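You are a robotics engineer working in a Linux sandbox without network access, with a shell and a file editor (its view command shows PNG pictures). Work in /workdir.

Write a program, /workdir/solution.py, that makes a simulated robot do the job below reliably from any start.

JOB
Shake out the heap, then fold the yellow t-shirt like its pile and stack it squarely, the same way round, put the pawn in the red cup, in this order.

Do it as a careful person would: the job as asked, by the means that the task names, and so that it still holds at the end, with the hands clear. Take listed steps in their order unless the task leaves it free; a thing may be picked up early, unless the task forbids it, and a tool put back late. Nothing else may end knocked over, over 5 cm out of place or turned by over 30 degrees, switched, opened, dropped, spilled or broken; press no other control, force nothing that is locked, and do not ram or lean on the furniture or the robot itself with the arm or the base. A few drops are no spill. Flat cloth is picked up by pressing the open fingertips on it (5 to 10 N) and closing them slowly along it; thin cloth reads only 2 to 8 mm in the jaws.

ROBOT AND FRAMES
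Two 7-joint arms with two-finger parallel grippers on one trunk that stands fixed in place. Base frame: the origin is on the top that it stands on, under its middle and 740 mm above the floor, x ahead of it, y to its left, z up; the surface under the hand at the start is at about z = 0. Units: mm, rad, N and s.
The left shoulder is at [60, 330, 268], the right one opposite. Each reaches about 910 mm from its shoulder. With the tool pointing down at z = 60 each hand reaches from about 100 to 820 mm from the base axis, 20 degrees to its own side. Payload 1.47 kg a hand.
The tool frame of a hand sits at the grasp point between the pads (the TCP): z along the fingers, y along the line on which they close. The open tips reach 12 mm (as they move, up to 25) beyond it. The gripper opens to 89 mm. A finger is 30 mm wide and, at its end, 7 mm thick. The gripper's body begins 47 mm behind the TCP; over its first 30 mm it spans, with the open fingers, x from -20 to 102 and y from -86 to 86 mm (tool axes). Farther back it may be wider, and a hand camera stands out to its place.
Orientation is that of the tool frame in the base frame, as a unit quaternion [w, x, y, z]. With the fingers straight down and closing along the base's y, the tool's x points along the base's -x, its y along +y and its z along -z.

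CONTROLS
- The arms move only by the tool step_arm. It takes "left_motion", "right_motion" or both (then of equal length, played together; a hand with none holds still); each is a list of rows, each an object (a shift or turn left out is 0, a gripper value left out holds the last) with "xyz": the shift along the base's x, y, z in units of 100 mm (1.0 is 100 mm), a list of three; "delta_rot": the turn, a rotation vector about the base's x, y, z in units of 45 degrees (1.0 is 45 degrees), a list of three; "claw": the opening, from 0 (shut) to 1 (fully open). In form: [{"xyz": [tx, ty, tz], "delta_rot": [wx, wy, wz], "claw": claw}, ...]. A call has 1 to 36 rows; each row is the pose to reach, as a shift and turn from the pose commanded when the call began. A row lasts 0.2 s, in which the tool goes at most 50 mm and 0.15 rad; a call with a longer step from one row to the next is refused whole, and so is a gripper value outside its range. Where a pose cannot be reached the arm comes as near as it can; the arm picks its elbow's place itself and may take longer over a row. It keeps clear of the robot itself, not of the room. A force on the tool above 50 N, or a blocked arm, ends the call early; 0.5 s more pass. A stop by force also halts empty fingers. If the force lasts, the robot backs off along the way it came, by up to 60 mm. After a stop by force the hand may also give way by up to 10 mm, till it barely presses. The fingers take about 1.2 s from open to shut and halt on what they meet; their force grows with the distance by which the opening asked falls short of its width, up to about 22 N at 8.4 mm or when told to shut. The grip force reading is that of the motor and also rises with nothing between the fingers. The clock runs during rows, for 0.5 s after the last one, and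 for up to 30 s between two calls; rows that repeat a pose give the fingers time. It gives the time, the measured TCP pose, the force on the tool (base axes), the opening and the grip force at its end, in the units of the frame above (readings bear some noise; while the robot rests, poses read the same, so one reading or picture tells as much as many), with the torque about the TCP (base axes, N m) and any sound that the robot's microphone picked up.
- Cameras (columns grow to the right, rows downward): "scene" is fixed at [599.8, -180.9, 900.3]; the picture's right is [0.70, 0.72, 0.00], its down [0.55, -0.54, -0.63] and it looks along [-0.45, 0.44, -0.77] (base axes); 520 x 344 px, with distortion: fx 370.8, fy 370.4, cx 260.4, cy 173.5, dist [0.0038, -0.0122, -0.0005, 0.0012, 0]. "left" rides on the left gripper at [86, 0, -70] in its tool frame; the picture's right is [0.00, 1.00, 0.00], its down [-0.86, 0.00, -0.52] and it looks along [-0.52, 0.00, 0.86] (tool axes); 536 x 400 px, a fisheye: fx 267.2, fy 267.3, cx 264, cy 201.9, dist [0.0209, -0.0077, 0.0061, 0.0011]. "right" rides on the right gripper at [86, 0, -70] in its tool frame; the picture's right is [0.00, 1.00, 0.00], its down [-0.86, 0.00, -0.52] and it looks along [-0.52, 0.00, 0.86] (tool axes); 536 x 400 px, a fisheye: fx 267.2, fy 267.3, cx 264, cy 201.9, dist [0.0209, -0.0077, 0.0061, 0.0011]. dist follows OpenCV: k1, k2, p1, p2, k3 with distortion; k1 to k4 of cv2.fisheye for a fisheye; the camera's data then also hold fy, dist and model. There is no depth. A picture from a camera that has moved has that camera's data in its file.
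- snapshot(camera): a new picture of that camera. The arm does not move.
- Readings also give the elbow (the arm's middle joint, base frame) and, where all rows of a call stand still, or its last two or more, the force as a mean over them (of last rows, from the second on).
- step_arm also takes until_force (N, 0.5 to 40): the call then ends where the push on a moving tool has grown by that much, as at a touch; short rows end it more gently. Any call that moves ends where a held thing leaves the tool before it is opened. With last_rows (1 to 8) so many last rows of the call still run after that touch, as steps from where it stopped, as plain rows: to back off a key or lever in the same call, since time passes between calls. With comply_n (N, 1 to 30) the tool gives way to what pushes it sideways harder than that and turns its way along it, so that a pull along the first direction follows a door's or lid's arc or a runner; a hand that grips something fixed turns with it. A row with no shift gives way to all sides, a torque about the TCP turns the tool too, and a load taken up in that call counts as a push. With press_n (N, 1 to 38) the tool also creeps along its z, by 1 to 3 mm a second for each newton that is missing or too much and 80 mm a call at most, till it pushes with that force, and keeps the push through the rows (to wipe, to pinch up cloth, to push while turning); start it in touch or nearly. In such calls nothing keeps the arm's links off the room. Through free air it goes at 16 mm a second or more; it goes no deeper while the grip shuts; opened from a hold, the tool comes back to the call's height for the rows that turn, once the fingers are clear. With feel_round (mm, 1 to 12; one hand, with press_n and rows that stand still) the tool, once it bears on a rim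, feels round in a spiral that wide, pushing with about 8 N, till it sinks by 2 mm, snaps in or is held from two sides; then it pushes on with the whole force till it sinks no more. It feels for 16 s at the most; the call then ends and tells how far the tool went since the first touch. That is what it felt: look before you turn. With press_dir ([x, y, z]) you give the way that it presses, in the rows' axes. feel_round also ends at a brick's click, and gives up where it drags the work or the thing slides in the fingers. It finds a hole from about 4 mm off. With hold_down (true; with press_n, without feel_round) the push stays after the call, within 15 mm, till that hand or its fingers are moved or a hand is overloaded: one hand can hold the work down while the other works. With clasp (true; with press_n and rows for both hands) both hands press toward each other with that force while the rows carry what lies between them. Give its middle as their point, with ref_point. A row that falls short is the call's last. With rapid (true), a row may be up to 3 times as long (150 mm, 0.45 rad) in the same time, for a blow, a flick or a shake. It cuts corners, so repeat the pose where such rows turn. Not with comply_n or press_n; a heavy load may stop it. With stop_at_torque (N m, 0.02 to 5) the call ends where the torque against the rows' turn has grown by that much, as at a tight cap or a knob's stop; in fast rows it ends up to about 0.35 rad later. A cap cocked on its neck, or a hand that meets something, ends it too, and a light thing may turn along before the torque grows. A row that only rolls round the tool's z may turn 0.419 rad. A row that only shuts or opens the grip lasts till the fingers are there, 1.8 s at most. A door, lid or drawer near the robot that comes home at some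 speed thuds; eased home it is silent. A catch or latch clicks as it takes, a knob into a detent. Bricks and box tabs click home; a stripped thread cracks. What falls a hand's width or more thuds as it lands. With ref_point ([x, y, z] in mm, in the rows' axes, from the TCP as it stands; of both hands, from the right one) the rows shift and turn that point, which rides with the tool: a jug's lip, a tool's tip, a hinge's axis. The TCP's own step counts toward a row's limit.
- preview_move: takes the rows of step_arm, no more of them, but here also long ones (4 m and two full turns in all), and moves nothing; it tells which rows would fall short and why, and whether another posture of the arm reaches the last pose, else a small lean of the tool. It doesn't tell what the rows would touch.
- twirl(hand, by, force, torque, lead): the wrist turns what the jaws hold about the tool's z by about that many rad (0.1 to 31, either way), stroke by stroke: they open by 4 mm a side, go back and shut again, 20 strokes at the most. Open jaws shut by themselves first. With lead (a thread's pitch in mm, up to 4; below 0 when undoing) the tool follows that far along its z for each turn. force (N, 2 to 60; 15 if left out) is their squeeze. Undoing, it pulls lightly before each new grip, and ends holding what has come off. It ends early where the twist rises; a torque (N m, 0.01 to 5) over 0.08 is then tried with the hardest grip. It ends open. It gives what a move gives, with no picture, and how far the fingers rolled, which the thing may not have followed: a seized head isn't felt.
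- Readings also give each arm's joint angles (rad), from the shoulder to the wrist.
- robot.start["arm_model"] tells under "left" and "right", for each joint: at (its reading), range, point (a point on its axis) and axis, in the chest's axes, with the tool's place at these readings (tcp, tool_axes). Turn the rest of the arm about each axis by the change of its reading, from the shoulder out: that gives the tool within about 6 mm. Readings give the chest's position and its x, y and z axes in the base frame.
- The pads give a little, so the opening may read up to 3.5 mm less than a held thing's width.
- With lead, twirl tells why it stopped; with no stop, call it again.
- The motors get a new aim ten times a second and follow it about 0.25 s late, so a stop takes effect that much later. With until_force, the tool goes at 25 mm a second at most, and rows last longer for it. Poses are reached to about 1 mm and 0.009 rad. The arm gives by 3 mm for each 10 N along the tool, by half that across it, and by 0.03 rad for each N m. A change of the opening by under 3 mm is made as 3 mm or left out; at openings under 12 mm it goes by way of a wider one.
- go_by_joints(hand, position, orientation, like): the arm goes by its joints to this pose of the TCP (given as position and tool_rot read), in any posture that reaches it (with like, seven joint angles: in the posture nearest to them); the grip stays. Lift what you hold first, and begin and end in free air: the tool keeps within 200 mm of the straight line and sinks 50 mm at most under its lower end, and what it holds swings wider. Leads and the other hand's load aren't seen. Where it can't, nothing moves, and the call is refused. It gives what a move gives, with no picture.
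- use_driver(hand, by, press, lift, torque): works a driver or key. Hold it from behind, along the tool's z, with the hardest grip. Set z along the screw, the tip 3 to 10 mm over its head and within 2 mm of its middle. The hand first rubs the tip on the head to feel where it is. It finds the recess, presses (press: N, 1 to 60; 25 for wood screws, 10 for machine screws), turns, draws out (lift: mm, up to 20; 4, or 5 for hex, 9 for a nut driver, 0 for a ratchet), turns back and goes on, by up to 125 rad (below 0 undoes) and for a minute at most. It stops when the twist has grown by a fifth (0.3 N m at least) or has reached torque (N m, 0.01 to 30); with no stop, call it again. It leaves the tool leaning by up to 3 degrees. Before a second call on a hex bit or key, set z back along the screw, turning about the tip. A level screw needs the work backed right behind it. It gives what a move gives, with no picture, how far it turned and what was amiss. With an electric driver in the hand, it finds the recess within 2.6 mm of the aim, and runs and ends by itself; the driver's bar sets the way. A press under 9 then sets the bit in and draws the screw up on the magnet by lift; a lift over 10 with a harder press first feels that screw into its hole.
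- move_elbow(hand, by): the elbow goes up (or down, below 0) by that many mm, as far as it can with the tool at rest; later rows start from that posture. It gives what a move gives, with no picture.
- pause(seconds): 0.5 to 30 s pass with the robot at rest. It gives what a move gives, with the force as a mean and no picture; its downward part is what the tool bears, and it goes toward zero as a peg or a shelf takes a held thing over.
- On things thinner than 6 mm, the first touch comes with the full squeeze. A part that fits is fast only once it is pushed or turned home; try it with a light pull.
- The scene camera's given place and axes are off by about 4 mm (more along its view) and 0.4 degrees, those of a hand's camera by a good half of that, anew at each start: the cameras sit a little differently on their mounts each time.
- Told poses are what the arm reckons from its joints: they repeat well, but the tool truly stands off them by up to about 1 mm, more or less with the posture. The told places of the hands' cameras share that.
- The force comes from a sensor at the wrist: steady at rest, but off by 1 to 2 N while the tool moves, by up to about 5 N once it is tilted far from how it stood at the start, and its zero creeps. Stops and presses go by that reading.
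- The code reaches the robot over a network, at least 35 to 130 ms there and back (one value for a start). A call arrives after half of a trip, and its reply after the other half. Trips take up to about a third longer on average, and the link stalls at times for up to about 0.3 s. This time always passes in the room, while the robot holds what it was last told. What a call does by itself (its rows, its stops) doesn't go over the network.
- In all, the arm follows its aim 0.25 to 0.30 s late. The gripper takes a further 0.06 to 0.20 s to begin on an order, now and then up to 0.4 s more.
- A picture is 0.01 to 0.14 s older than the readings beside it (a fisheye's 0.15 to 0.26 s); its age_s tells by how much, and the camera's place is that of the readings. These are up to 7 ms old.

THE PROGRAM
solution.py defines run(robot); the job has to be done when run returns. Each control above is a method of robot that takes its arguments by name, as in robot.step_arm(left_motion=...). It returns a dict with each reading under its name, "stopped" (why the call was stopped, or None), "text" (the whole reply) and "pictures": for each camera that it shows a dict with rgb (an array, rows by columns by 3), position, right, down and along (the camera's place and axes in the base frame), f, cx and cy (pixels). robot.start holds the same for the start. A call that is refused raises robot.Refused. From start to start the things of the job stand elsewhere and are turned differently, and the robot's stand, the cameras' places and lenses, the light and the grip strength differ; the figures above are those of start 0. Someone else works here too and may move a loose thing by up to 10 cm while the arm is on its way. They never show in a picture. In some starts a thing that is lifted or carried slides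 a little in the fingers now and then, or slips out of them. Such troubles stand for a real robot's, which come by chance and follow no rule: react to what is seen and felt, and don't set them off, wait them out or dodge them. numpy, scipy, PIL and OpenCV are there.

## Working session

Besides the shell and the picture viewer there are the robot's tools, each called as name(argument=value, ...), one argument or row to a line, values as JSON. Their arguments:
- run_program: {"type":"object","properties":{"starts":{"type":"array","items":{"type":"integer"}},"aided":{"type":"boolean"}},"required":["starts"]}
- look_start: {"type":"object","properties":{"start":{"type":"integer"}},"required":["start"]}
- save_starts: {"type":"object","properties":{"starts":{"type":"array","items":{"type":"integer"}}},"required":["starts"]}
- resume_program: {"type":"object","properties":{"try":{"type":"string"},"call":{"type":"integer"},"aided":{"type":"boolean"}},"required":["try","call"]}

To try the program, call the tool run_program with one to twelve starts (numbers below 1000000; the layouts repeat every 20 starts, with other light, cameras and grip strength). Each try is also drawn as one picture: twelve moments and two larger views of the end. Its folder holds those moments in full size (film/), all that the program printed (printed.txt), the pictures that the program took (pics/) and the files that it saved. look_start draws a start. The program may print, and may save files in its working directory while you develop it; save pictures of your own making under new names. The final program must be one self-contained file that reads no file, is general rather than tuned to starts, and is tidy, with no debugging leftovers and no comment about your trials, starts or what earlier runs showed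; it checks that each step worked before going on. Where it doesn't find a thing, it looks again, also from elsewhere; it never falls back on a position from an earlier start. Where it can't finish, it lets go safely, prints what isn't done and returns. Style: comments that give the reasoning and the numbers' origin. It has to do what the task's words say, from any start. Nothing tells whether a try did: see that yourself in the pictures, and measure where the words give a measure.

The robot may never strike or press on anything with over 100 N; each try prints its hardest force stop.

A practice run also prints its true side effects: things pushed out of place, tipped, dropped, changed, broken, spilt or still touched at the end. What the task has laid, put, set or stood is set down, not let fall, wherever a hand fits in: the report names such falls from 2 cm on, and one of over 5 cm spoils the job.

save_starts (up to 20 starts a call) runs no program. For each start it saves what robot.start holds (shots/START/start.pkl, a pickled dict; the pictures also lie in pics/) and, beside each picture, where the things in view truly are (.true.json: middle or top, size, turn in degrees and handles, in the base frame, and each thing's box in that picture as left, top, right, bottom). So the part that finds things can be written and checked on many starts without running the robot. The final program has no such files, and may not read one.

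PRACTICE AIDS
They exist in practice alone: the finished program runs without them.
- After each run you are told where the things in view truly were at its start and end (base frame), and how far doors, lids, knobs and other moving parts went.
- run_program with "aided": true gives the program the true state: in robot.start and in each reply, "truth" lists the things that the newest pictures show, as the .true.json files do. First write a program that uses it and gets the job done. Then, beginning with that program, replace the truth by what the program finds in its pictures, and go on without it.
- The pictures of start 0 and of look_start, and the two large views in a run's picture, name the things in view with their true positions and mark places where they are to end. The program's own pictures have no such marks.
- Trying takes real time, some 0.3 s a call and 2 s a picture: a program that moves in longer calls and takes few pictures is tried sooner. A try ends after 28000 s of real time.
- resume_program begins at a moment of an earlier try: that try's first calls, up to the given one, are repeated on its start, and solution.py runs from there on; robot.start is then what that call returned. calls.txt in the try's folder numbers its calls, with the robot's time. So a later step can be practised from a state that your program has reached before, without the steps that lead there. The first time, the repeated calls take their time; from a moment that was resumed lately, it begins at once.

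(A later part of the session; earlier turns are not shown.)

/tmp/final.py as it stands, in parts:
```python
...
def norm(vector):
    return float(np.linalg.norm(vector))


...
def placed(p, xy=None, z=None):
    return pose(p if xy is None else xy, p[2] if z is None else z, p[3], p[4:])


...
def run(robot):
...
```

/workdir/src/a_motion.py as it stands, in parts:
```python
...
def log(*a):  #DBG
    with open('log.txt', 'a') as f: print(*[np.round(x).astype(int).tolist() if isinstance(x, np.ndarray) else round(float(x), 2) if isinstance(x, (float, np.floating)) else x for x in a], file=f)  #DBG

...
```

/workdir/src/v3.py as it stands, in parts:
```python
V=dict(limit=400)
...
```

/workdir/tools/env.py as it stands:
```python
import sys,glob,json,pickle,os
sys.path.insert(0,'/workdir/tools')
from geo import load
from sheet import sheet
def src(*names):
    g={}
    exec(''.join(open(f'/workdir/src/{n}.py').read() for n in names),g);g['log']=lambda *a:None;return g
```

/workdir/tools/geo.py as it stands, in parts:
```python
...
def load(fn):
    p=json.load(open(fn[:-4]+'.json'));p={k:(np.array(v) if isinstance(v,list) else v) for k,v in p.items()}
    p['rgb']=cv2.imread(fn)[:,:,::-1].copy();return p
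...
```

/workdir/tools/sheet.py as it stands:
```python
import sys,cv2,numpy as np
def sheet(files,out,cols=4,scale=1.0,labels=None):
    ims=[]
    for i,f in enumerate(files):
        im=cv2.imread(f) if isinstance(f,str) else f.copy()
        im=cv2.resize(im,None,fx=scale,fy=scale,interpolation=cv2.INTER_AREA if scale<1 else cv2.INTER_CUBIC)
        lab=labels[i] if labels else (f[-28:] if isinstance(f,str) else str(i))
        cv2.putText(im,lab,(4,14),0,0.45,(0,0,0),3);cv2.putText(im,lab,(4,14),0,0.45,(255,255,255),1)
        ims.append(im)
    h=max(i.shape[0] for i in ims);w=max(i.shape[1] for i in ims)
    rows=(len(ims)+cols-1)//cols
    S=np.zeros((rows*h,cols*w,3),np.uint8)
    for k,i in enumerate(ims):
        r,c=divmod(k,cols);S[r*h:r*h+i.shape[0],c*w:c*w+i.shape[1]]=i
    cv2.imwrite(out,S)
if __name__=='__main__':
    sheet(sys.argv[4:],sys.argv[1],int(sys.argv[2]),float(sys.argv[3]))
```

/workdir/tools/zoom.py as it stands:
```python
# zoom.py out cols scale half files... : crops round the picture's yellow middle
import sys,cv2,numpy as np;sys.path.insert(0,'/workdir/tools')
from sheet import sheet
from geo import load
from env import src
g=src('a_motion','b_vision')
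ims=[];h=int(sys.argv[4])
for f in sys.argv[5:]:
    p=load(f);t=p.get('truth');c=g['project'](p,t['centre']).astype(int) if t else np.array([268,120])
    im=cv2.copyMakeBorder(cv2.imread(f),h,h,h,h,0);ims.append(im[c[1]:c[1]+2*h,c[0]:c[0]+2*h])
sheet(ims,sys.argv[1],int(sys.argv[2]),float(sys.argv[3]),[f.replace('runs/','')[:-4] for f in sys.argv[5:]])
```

View /tmp/p.png

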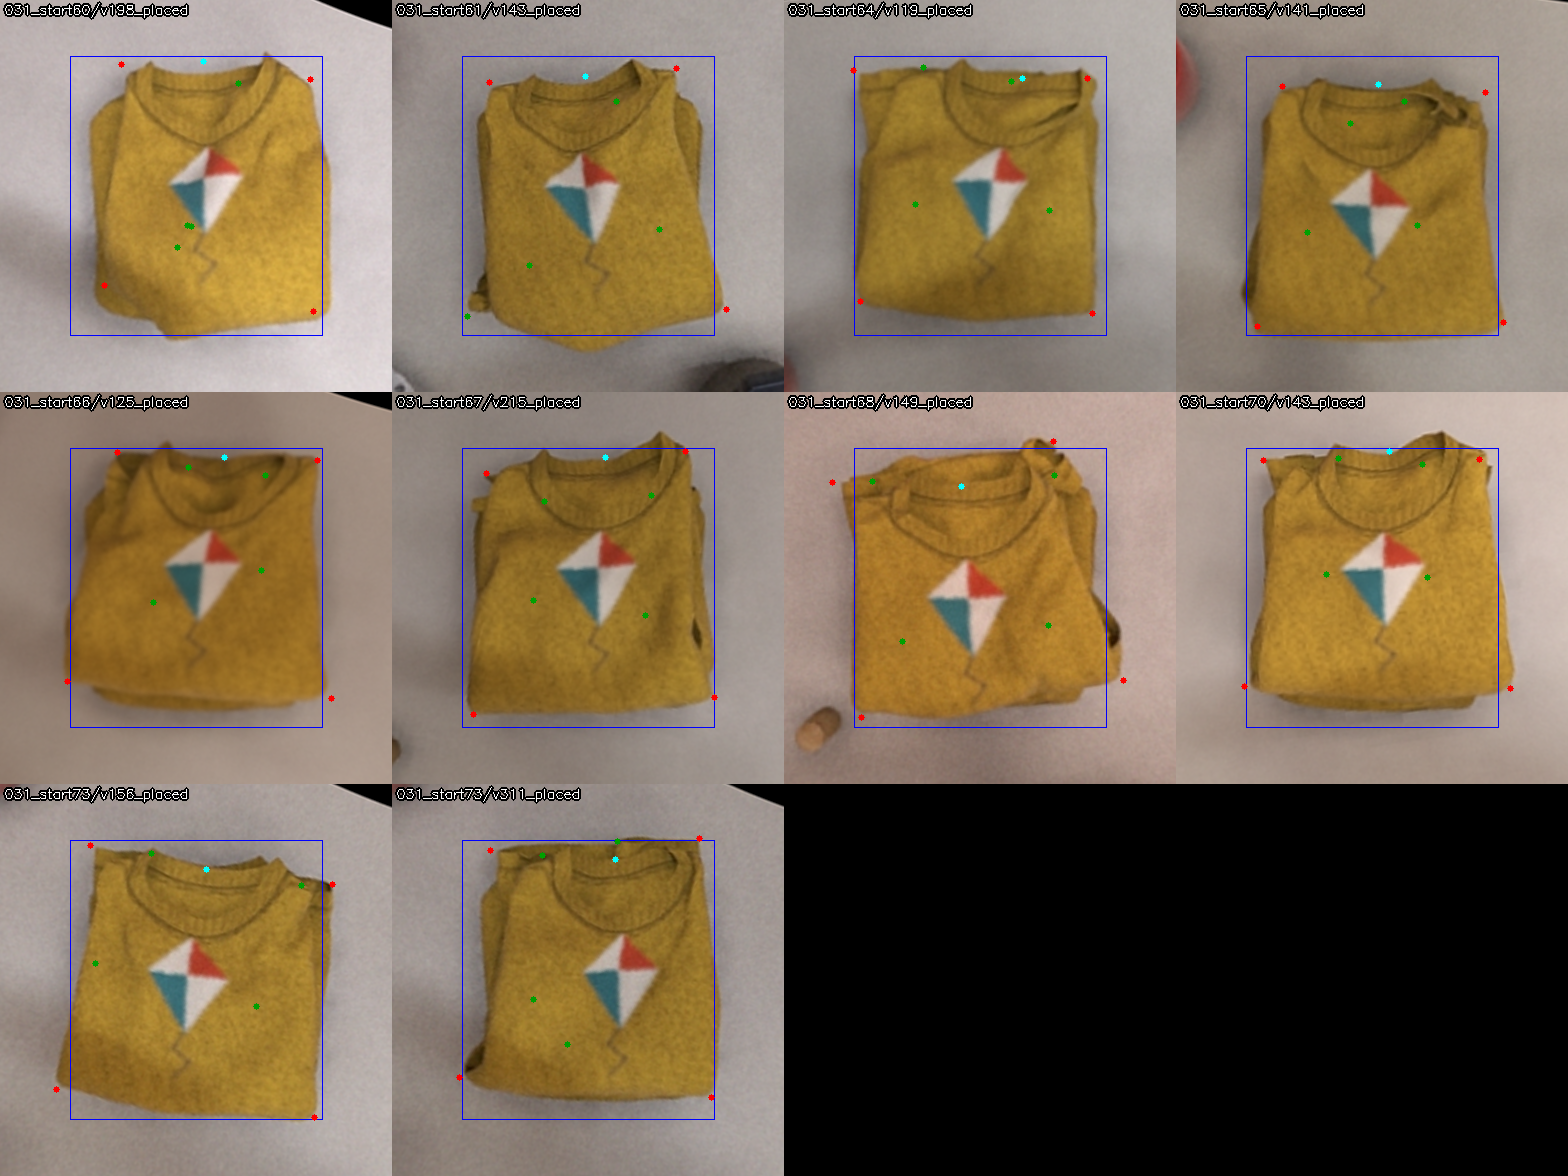

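```bash
cd /workdir && for s in 60 61 72 76 79 68; do ls runs/031_start$s/ | grep -E "strip|packet|lifted" | grep png | tr '\n' ' '; echo; done; cat tools/onpk.py | head -30
```

```text
v142_strip.png v156_strip.png v166_packet.png v177_packet.png v189_lifted.png 
v088_strip.png v102_strip.png v113_packet.png v122_packet.png v135_lifted.png 
v087_strip.png v100_strip.png v111_packet.png 
v070_strip.png v084_strip.png v094_packet.png 
v070_strip.png v083_strip.png v095_packet.png v104_packet.png v117_lifted.png v124_packet.png v137_lifted.png v144_packet.png 
v087_strip.png v100_strip.png v108_strip.png v119_packet.png v128_packet.png v141_lifted.png 
# onpk.py out cols z files... : orthographic view of the packet, collar up
import sys,cv2,numpy as np;sys.path.insert(0,'/workdir/tools')
from sheet import sheet
from geo import load
from env import src
g=src('a_motion','b_vision')
ims=[];S=1.4;H=125
for f in sys.argv[4:]:
    p=load(f);t=p.get('truth')
    c=np.array(t['corners'])[:,:2];m=c.mean(0);d=np.array(t['neck'][:2])-m
    k=np.argsort(-(c-m)@d);F=g['Frame'](m,g['heading'](c[k[:2]].mean(0)-c[k[2:]].mean(0)))
    k=np.arange(-H,H,1/S);u,v=np.meshgrid(-k,-k)
    pts=np.dstack([F.at(u,v),np.full(u.shape,float(sys.argv[3]))])
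    im=cv2.remap(cv2.imread(f),g['project'](p,pts).astype(np.float32),None,cv2.INTER_CUBIC)
    px=lambda q:tuple(((H-np.array(q))*S).astype(int).tolist())
    cv2.rectangle(im,px((90,99.5)),px((-90,-99.5)),(255,0,0),1)
    for q in t['corners']: cv2.circle(im,px(F.local(np.array(q))),3,(0,0,255),-1)
    for q in t['own_corners']: cv2.circle(im,px(F.local(np.array(q))),3,(0,160,0),-1)
    cv2.circle(im,px(F.local(np.array(t['neck']))),3,(255,255,0),-1)
    ims.append(im)
    o=F.local(np.array(t['own_corners']));n=F.local(np.array(t['neck']));cc=F.local(c)
    print(f[5:],'hem-neck',(np.sort(o[:,1])[2:]-n[1]).round(),'neck-fold',(n[1]-np.sort(cc[:,1])[:2].mean()).round())
sheet(ims,sys.argv[1],int(sys.argv[2]),1,[f.replace('runs/','')[:-4] for f in sys.argv[4:]])
```

```bash
cd /workdir && cd runs && python3 ../tools/zoom.py /tmp/z.png 6 0.85 150 031_start72/v087_strip.png 031_start72/v100_strip.png 031_start72/v111_packet.png 031_start76/v070_strip.png 031_start76/v084_strip.png 031_start76/v094_packet.png 031_start60/v156_strip.png 031_start60/v166_packet.png 031_start60/v177_packet.png 031_start61/v102_strip.png 031_start61/v113_packet.png 031_start61/v122_packet.png 031_start79/v083_strip.png 031_start79/v095_packet.png 031_start79/v104_packet.png 031_start68/v108_strip.png 031_start68/v119_packet.png 031_start68/v128_packet.png 031_start60/v189_lifted.png 031_start61/v135_lifted.png 031_start79/v117_lifted.png 031_start64/v111_lifted.png 031_start70/v135_lifted.png 2>&1 | tail -3; grep -h "^strip" 031_start{72,76,68,79}/log.txt | cut -c1-260
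```

```text
strip [188, 378] half 89.12 [84, 86, 91, 93, 93, 93, 89, 86, 86, 86, 85, 85, 81, 77, 76, 72] [76, 80, 83, 83, 85, 89, 90, 92, 92, 90, 87, 85, 85, 83, 80, 76] neck [-3, 370]
strip [188, 382] half 88.29 [83, 85, 87, 88, 92, 96, 96, 95, 95, 91, 88, 88, 89, 89, 75, 69] [83, 85, 84, 84, 86, 88, 91, 91, 89, 88, 86, 86, 83, 81, 81, 77] neck [-1, 356]
strip [211, 381] half 88.74 [89, 85, 87, 93, 98, 105, 108, 108, 106, 116, 116, 107, 100, 83, 75, 72] [86, 87, 88, 91, 95, 98, 98, 97, 94, 92, 90, 87, 85, 82, 81, 76] neck [9, 352]
strip [186, 378] half 88.74 [86, 81, 77, 76, 82, 85, 86, 86, 80, 76, 76, 69, 66, 65, 63, 62] [86, 89, 89, 91, 95, 98, 98, 97, 94, 93, 90, 88, 85, 84, 81, 76] neck [6, 353]
strip [189, 380] half 88.54 [87, 87, 90, 92, 92, 94, 94, 94, 92, 90, 90, 88, 86, 82, 76, 72] [85, 87, 88, 88, 92, 92, 92, 90, 90, 84, 82, 80, 78, 76, 72, 68] neck [-3, 365]
```

View /tmp/z.png

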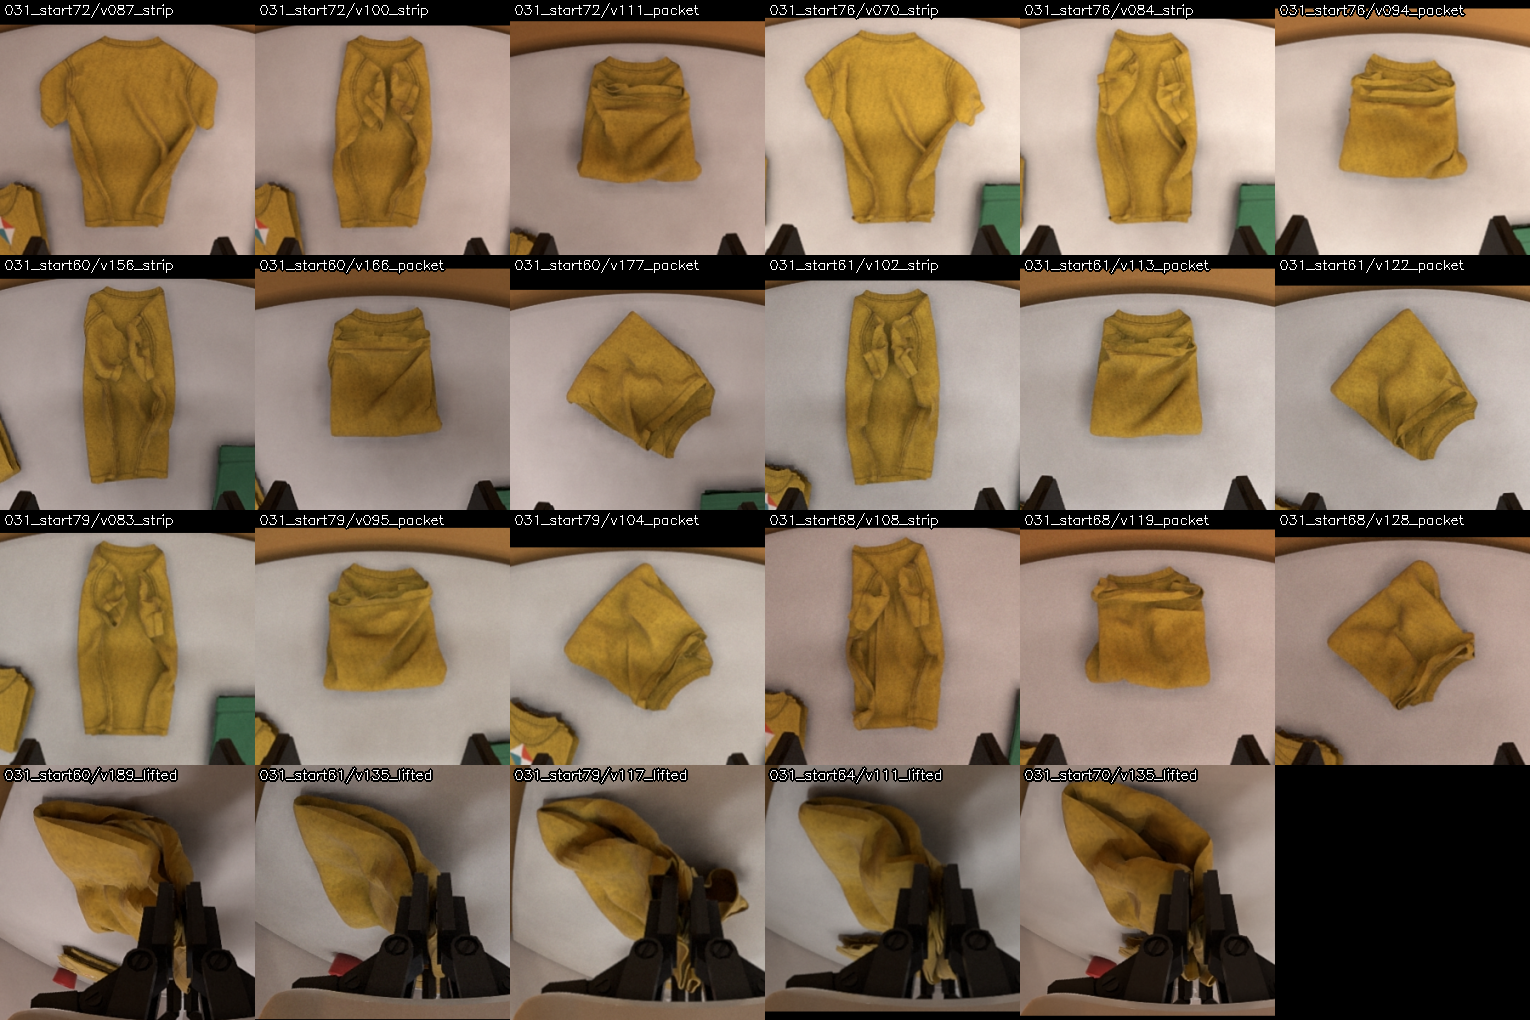

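```bash
cd /workdir && cat > tools/t_lost.py <<'E'
import sys,json,glob,re,numpy as np
for d in sys.argv[1:]:
    L=open(d+'/log.txt').read().split('\n')
    for i,l in enumerate(L):
        if ' snap right lifted' not in l: continue
        n=int(l[1:l.index(']')])
        pk=[f for f in sorted(glob.glob(d+'/v*.json')) if ('spun' in f or 'packet' in f) and int(f.split('/v')[-1][:3])<n][-1]
        t=json.load(open(pk))['truth'];c=np.array(t['corners'])[:,:2];m=c.mean(0);dd=np.array(t['neck'][:2])-m
        k=np.argsort(-(c-m)@dd);V=c[k[:2]].mean(0)-c[k[2:]].mean(0);V/=np.linalg.norm(V);U=np.array([-V[1],V[0]])
        o=np.array(t['own_corners'])[:2,:2]-t['neck'][:2]
        gaps=re.findall(r'o=([\d.]+)',L[i-1])
        lay=[re.findall(r'o=([\d.]+)',x) for x in L[i+1:i+8] if 'lay_on_pile' in x]
        pl=[f for f in sorted(glob.glob(d+'/v*placed.json')) if n<int(f.split('/v')[-1][:3])<n+12]
        e=''
        if pl:
            j=json.load(open(pl[0]));t2=j['truth'];p=max([x for x in j['all'] if x['name'].startswith('folded y')],key=lambda x:x['centre'][2]);a=np.radians(p['yaw']+90);W=np.array([np.cos(a),np.sin(a)])
            e=f"end hem v {((np.array(t2['own_corners'])[:2,:2]-p['centre'][:2])@W).round()} z {t2['centre'][2]} top {t2['top_z']}"
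        print(d[5:].ljust(12),'hem v',(o@V).round(),'u',(o@U).round(),'gap',gaps,lay[-1:] ,L[i+1][-6:],e)
E
python3 tools/t_lost.py runs/029_start* runs/030_start* runs/031_start*
```

```text
029_start0   hem v [-11. -30.] u [-48.  61.] gap ['6.8', '4.3'] [['6.5', '4.3']] d 5.01 end hem v [90. 73.] z 56.0 top 86.0
029_start11  hem v [-33. -30.] u [-39.  39.] gap ['8.1', '3.9'] [['7.1', '3.7']] d 5.91 end hem v [80. 59.] z 56.0 top 81.0
029_start12  hem v [-43. -37.] u [-21.  31.] gap ['4.4', '4.4'] [['3.6', '4.4']] d -0.0 end hem v [47. 65.] z 57.0 top 87.0
029_start14  hem v [-37. -39.] u [-29.  23.] gap ['4.9', '4.9'] [['4.6', '4.2']]  26.44 end hem v [ 75. -67.] z 58.0 top 89.0
029_start15  hem v [-27. -46.] u [-49.  19.] gap ['6.7', '3.9'] [['6.7', '3.9']]  10.45 end hem v [ 85. -53.] z 61.0 top 97.0
029_start17  hem v [-31. -32.] u [-15.  49.] gap ['6.4', '3.2'] [['6.0', '2.8']] d 9.19 end hem v [75. 49.] z 58.0 top 84.0
029_start2   hem v [-26. -33.] u [-16.  31.] gap ['6.0', '7.6'] [['5.3', '7.6']] d 0.03 end hem v [86. 57.] z 56.0 top 79.0
029_start3   hem v [-27. -23.] u [-38.  40.] gap ['6.7', '7.0'] [['6.7', '7.0']] d 7.27 end hem v [81. 89.] z 54.0 top 78.0
029_start5   hem v [-29. -25.] u [-31.  18.] gap ['4.0', '6.8'] [['3.6', '6.8']] d 2.18 end hem v [59. 82.] z 56.0 top 82.0
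030_start11  hem v [-23. -25.] u [-42.  29.] gap ['4.8', '6.0'] [['4.4', '5.3']] d 3.33 end hem v [77. 83.] z 55.0 top 82.0
030_start14  hem v [-26. -31.] u [-30.  36.] gap ['6.1', '6.5'] [['6.1', '6.5']] d 4.34 end hem v [83. 82.] z 56.0 top 80.0
030_start15  hem v [ -8. -11.] u [-42.  15.] gap ['5.9', '7.3'] [['4.8', '7.3']] d 5.83 end hem v [85. 81.] z 54.0 top 81.0
030_start17  hem v [ -6. -17.] u [-21.  57.] gap ['6.4', '6.0'] [['6.4', '6.0']] d 6.49 end hem v [84. 78.] z 54.0 top 82.0
030_start18  hem v [-21. -23.] u [-36.  35.] gap ['6.5', '7.6'] [['5.8', '7.2']] d -0.0 end hem v [85. 82.] z 55.0 top 89.0
030_start2   hem v [-16. -19.] u [-30.  55.] gap ['5.3', '7.6'] [['4.4', '7.6']]  10.89 end hem v [82. 81.] z 53.0 top 83.0
030_start23  hem v [-5. -5.] u [-8. 56.] gap ['6.3', '7.3'] [['5.9', '6.6']] d 3.33 end hem v [93. 87.] z 53.0 top 79.0
030_start6   hem v [-11. -29.] u [-43.  40.] gap ['5.0', '5.9'] [['5.0', '5.0']] d 4.17 end hem v [79. 76.] z 54.0 top 79.0
030_start9   hem v [-24. -25.] u [-47.  20.] gap ['5.9', '7.1'] [['5.6', '7.1']]  15.45 end hem v [73. 73.] z 55.0 top 80.0
030_start9   hem v [ -5. -20.] u [-30.  24.] gap ['4.3', '7.8'] [['4.3', '7.1']] d 8.89 end hem v [85. 75.] z 57.0 top 84.0
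031_start60  hem v [-34. -27.] u [-2. 29.] gap ['2.8', '6.0'] [['2.8', '6.4']]  17.66 end hem v [-22.  81.] z 64.0 top 99.0
031_start61  hem v [-39. -34.] u [-14.  36.] gap ['4.1', '4.4'] [['3.7', '4.4']] d -0.0 end hem v [-86.  68.] z 61.0 top 90.0
031_start64  hem v [-17. -32.] u [-59.   7.] gap ['6.8', '7.3'] [['6.5', '7.3']] d 9.38 end hem v [92. 82.] z 55.0 top 81.0
031_start65  hem v [-44. -32.] u [-17.  20.] gap ['4.8', '7.1'] [['3.9', '6.9']] d 3.46 end hem v [52. 67.] z 54.0 top 79.0
031_start66  hem v [-21. -27.] u [-34.  32.] gap ['4.5', '8.3'] [['3.8', '8.3']]  18.06 end hem v [86. 80.] z 55.0 top 83.0
031_start67  hem v [-28. -45.] u [-48.  32.] gap ['5.9', '6.6'] [['5.5', '6.6']] d 5.21 end hem v [62. 66.] z 55.0 top 83.0
031_start68  hem v [-0. -8.] u [-58.  57.] gap ['6.8', '6.5'] [['7.3', '6.5']] d -0.0 end hem v [76. 80.] z 57.0 top 80.0
031_start70  hem v [-26. -32.] u [-26.  29.] gap ['6.5', '7.1'] [['6.5', '6.8']] d 10.0 end hem v [93. 88.] z 56.0 top 85.0
031_start73  hem v [-10. -22.] u [-42.  64.] gap ['6.3', '8.0'] [['6.3', '6.6']] d 7.49 end hem v [90. 68.] z 55.0 top 75.0
031_start73  hem v [-14.  -5.] u [-52.   3.] gap ['4.9', '7.7'] [['4.9', '7.7']] d 3.26 end hem v [89. 99.] z 55.0 top 81.0
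031_start79  hem v [-23. -37.] u [-28.  42.] gap ['2.8', '6.5'] []  60.44 
031_start79  hem v [-14. -26.] u [-48.  17.] gap ['4.5', '8.0'] []  72.37 
```

```bash
cd /workdir && grep -n -A40 "^things" runs/031_start65/log.txt | cut -c1-230 | head -75
```

```text
170:things (array([159.86111111, 267.55555556]), None) [322, 274]
171-plan 37.9 right [160, 268, 16, 105, -3, 12] [322, 274, 16, 60, 6, 10]
172-plan 42.77 right [160, 268, 20, -30, -26, 15] [322, 274, 20, -15, -29, 8]
173-plan 44.86 right [160, 268, 15, 105, -2, 6] [322, 274, 15, 60, 3, 5]
174-[145] t=277.3 r=1628 swing L[569, 336, 470, 0, 30, 0] F[0, 0, 0] o=88.8 q=[-0.0, -0.3, 0.0, 1.8, 0.0, 1.1, -0.0]  
175-[146] t=280.0 r=1630 swing R[331, 129, 201, 60, 0, 0] F[0, 0, 0] o=88.8 q=[0.8, 0.2, 0.2, 1.8, -0.1, 1.1, 0.0]  
176-[147] preview right hand would fall short: row 3, 4, 5 (row 3: the arm would meet the other arm; short by 5.0 mm and 0.0 rad; no clear posture r
177-[148] preview every row is in reach
178-[149] t=284.3 r=1635 take_pawn R[180, 256, 64, -30, -26, 15] F[0, 0, 0] o=60.0 q=[1.0, 0.6, 0.2, 1.8, 0.6, 0.8, 1.3]  
179-[150] t=287.7 r=1637 take_pawn R[160, 268, 19, -30, -26, 15] F[0, 0, 0] o=60.0 q=[1.0, 0.7, 0.3, 1.8, 0.6, 0.7, 1.3]  
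180-[151] t=289.2 r=1639 take_pawn R[160, 267, 21, -30, -26, 15] F[0, 0, 0] o=23.9 q=[1.0, 0.7, 0.3, 1.8, 0.6, 0.7, 1.3]  
181-[152] t=291.0 r=1641 take_pawn R[201, 244, 100, -30, -26, 15] F[0, 0, -1] o=0.0 q=[0.9, 0.5, 0.2, 1.8, 0.5, 0.9, 1.3]  STOP stopped in row 6 (right hand): the held thing left the tool; the commanded pose is now the measured on
182-SETBACK stopped in row 6 (right hand): the held thing left the tool; the commanded pose is now the measured one
183-[153] t=292.3 r=1642 rise R[201, 244, 120, -30, -26, 15] F[0, 0, 0] o=81.2 q=[0.9, 0.5, 0.2, 1.8, 0.5, 0.9, 1.4]  
184-[154] t=295.3 r=1644 put_down L[570, 335, 469, 0, 30, 0] F[0, 0, 0] o=39.6 q=[-0.0, -0.3, 0.0, 1.8, 0.0, 1.1, -0.0] R[201, 244, 120, -30, -26, 15] F[0, 0, 0] o=40.5 q=[0.9, 0.5, 0.2, 1.8, 0.5, 0.9, 1.4]  
185-[155] t=296.9 r=1645 rise L[570, 335, 469, 0, 30, 0] F[0, 0, 0] o=88.8 q=[-0.0, -0.3, 0.0, 1.8, 0.0, 1.1, -0.0] R[201, 244, 121, -30, -26, 15] F[0, 0, 0] o=88.3 q=[0.9, 0.5, 0.2, 1.8, 0.5, 0.9, 1.4]  
186-[156] t=299.4 r=1647 swing R[429, -401, 299, 0, 0, 0] F[0, 0, 0] o=88.3 q=[-0.2, -0.4, -0.0, 2.1, 0.0, 1.4, -0.2]  
187-[157] t=301.3 r=1649 swing L[273, 321, 337, -20, 13, -5] F[0, 0, 0] o=88.8 q=[-0.5, -1.2, 0.2, 2.5, 0.3, 1.6, -0.7]  
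188-[158] snap left things {'own_corners': [[320, 97, 49], [345, 64, 50], [262, 32, 57], [237, 107, 59]], 'neck': [352, 85, 53], 'top_z': 79, 'lies_open': 0.26}
189:things (array([187.9138756 , 305.33971292]), 78.39022207769372) [322, 274]
190-plan 62.11 right [188, 305, 10, 78, 5, 24] [322, 274, 10, 60, 12, 21]
191-plan 65.78 right [188, 305, 12, 78, 6, 29] [322, 274, 12, 60, 15, 26]
192-plan 72.63 right [188, 305, 9, 78, 4, 18] [322, 274, 9, 60, 9, 16]
193-[159] t=304.7 r=1653 swing L[569, 336, 469, 0, 30, 0] F[0, -1, 0] o=88.8 q=[-0.0, -0.3, 0.0, 1.8, 0.0, 1.1, -0.0]  
194-[160] t=307.5 r=1656 swing R[331, 129, 201, 60, 0, 0] F[0, 0, 1] o=88.3 q=[0.8, 0.2, 0.2, 1.8, -0.1, 1.1, 0.0]  
195-[161] preview right hand would fall short: row 3, 4, 5 (row 3: the arm would meet the robot's body; short by 20.0 mm and 0.0 rad; no clear postu
196-[162] preview right hand would fall short: row 3, 4, 5 (row 3: the arm would meet the robot's body; short by 12.0 mm and 0.0 rad; no clear postu
197-[163] preview right hand would fall short: row 3, 4, 5 (row 3: the arm would meet the robot's body; short by 31.0 mm and 0.0 rad; no clear postu
198-[164] preview right hand would fall short: row 2, 3, 4, 5 (row 2: the arm would meet the robot's body; short by 12.0 mm and 0.017 rad; no clear 
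199-[165] preview right hand would fall short: row 2, 3, 4, 5 (row 2: the arm would meet the other arm; short by 32.0 mm and 0.017 rad; no clear pos
200-[166] preview right hand would fall short: row 2, 3, 4, 5 (row 2: the arm would meet the other arm; short by 34.0 mm and 0.017 rad; no clear pos
201-[167] preview right hand would fall short: row 2, 3, 4, 5 (row 2: the arm would meet the other arm; short by 24.0 mm and 0.017 rad; no clear pos
202-[168] preview right hand would fall short: row 3, 4, 5 (row 3: the arm would meet the robot's body; short by 20.0 mm and 0.0 rad; no clear postu
203-[169] preview right hand would fall short: row 3, 4, 5 (row 3: the arm would meet the robot's body; short by 12.0 mm and 0.0 rad; no clear postu
204-[170] preview right hand would fall short: row 3, 4, 5 (row 3: the arm would meet the robot's body; short by 31.0 mm and 0.0 rad; no clear postu
205-[171] preview right hand would fall short: row 2, 3, 4, 5 (row 2: the arm would meet the other arm; short by 34.0 mm and 0.017 rad; no clear pos
206-[172] preview right hand would fall short: row 2, 3, 4, 5 (row 2: the arm would meet the other arm; short by 8.0 mm and 0.052 rad; no clear post
207-[173] preview right hand would fall short: row 2, 3, 4, 5 (row 2: the arm would meet the other arm; short by 27.0 mm and 0.157 rad; no clear pos
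208-[174] preview right hand would fall short: row 2, 3, 4, 5 (row 2: the arm would meet the other arm; short by 33.0 mm and 0.175 rad; no clear pos
209-[175] preview right hand would fall short: row 2, 3, 4, 5 (row 2: the arm would meet the other arm; short by 18.0 mm and 0.105 rad; no clear pos
210-[176] preview right hand would fall short: row 2, 3, 4, 5 (row 2: the arm would meet the other arm; short by 36.0 mm and 0.192 rad; no clear pos
211-[177] preview right hand would fall short: row 2, 3, 4, 5 (row 2: the arm is stretched; short by 73.0 mm and 0.052 rad; no clear posture reaches
212-[178] t=311.5 r=1684 swing R[430, -399, 300, 0, 0, 0] F[0, 0, 0] o=88.3 q=[-0.2, -0.4, -0.0, 2.1, -0.0, 1.4, -0.2]  
213-[179] t=313.9 r=1685 swing L[400, 324, 201, 0, 0, 0] F[0, 0, 0] o=88.8 q=[-0.0, -0.4, 0.0, 2.5, 0.0, 1.1, 0.0]  
214-[180] preview left hand would fall short: row 3, 4, 5 (row 3: the arm would meet the robot's body; short by 18.0 mm and 0.0 rad; no clear postur
215-[181] t=316.4 r=1688 swing L[570, 334, 470, 0, 30, 0] F[0, 0, 0] o=88.8 q=[-0.0, -0.3, 0.0, 1.8, 0.0, 1.1, -0.0]  
216-[182] t=319.1 r=1691 swing R[330, 130, 200, 60, 0, 0] F[0, 0, 0] o=88.3 q=[0.9, 0.2, 0.2, 1.8, -0.0, 1.1, 0.0]  
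217-[183] preview right hand would fall short: row 2, 3, 4, 5 (row 2: the arm is stretched; short by 72.0 mm and 0.367 rad; no clear posture reaches
218-[184] t=322.0 r=1696 swing R[430, -399, 300, 0, 0, 0] F[0, 0, 0] o=88.3 q=[-0.2, -0.4, -0.0, 2.1, -0.0, 1.4, -0.2]  
219-[185] t=324.4 r=1698 swing L[400, 325, 200, 0, 0, 0] F[0, 0, 0] o=88.8 q=[-0.0, -0.4, 0.0, 2.5, 0.0, 1.1, 0.0]  
220-[186] preview left hand would fall short: row 3, 4, 5 (row 3: the arm would meet the robot's body; short by 20.0 mm and 0.0 rad; no clear postur
221-[187] preview left hand would fall short: row 3, 4, 5 (row 3: the arm would meet the robot's body; short by 18.0 mm and 0.0 rad; no clear postur
222-[188] preview left hand would fall short: row 3, 4, 5 (row 3: the arm would meet the robot's body; short by 48.0 mm and 0.0 rad; no clear postur
223-[189] preview left hand would fall short: row 3, 4, 5 (row 3: the arm would meet the robot's body; short by 20.0 mm and 0.0 rad; no clear postur
224-[190] preview left hand would fall short: row 3, 4, 5 (row 3: the arm would meet the robot's body; short by 45.0 mm and 0.0 rad; no clear postur
225-[191] preview left hand would fall short: row 2, 3, 4, 5 (row 2: the arm would meet the robot's body; short by 19.0 mm and 0.07 rad; no clear po
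226-[192] preview left hand would fall short: row 2, 3, 4, 5 (row 2: the arm would meet the robot's body; short by 14.0 mm and 0.035 rad; no clear p
227-[193] t=327.3 r=1710 swing L[570, 335, 469, 0, 30, 0] F[0, 0, 0] o=88.8 q=[-0.0, -0.3, 0.0, 1.8, 0.0, 1.1, -0.0]  
228-[194] t=330.2 r=1713 swing R[331, 130, 201, 60, 0, 0] F[0, 0, 0] o=88.3 q=[1.0, 0.2, 0.0, 1.8, -0.0, 1.1, -0.0]  
229-[195] preview right hand would fall short: row 2, 3, 4, 5 (row 2: the arm is stretched; short by 116.0 mm and 0.105 rad; no clear posture reache
--
244:things (array([187.78846154, 304.36538462]), 79.83932280208586) [322, 273]
245-plan 60.84 right [188, 304, 10, 80, 4, 24] [322, 273, 10, 60, 12, 21]
246-plan 64.01 right [188, 304, 12, 80, 5, 30] [322, 273, 12, 60, 15, 26]
247-plan 68.81 right [188, 304, 9, 80, 3, 18] [322, 273, 9, 60, 9, 16]
248-[209] t=354.5 r=1740 swing L[570, 335, 470, 0, 30, 0] F[0, 0, 0] o=88.8 q=[-0.0, -0.3, -0.0, 1.8, 0.0, 1.1, -0.0]  
249-[210] t=357.2 r=1742 swing R[331, 130, 201, 60, 0, 0] F[0, 0, 0] o=88.8 q=[0.8, 0.2, 0.2, 1.8, -0.1, 1.1, 0.0]  
250-[211] preview right hand would fall short: row 3, 4, 5 (row 3: the arm would meet the robot's body; short by 19.0 mm and 0.0 rad; no clear postu
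251-[212] preview right hand would fall short: row 3, 4, 5 (row 3: the arm would meet the robot's body; short by 6.0 mm and 0.0 rad; no clear postur
252-[213] preview right hand would fall short: row 3, 4, 5 (row 3: the arm would meet the robot's body; short by 22.0 mm and 0.0 rad; no clear postu
253-[214] preview right hand would fall short: row 2, 3, 4, 5 (row 2: the arm would meet the other arm; short by 9.0 mm and 0.0 rad; no clear postur
254-[215] preview right hand would fall short: row 2, 3, 4, 5 (row 2: the arm would meet the other arm; short by 32.0 mm and 0.017 rad; no clear pos
255-[216] preview right hand would fall short: row 2, 3, 4, 5 (row 2: the arm would meet the other arm; short by 22.0 mm and 0.017 rad; no clear pos
256-[217] preview right hand would fall short: row 2, 3, 4, 5 (row 2: the arm would meet the other arm; short by 35.0 mm and 0.017 rad; no clear pos
257-[218] preview right hand would fall short: row 3, 4, 5 (row 3: the arm would meet the robot's body; short by 19.0 mm and 0.0 rad; no clear postu
```

```bash
cd /workdir && python3 - <<'E'
import re,glob,subprocess
fs=[]
for d in sorted(glob.glob('runs/03[01]_start*')):
    L=open(d+'/log.txt').read().split('\n')
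    for i,l in enumerate(L):
        m=re.match(r"spread \[.*'hem'\] whole \[.*?\] (\S+) (\S+) (\S+) .*print (\S+)",l)
        if m and float(m[4])<150 and (float(m[2])>=4.8 or float(m[3])>=26):
            n=int(L[i-1][1:L[i-1].index(']')]);fs.append(f'{d}/v{n:03d}_spread.png');print(fs[-1],m[2],m[3])
subprocess.run(['python3','tools/zoom.py','/tmp/z.png','5','0.95','160']+fs[:20])
E
```

```text
runs/030_start16/v119_spread.png 4.65 26.51
runs/030_start16/v134_spread.png 5.65 28.93
runs/030_start4/v161_spread.png 12.19 42.1
runs/030_start4/v176_spread.png 9.65 31.24
runs/031_start67/v072_spread.png 5.17 19.72
runs/031_start67/v087_spread.png 6.09 20.08
runs/031_start72/v197_spread.png 9.93 25.48
runs/031_start72/v213_spread.png 7.39 17.52
runs/031_start76/v146_spread.png 9.44 30.02
runs/031_start76/v162_spread.png 10.01 36.64
runs/031_start79/v237_spread.png 5.5 17.55
runs/031_start79/v252_spread.png 5.04 16.46
```

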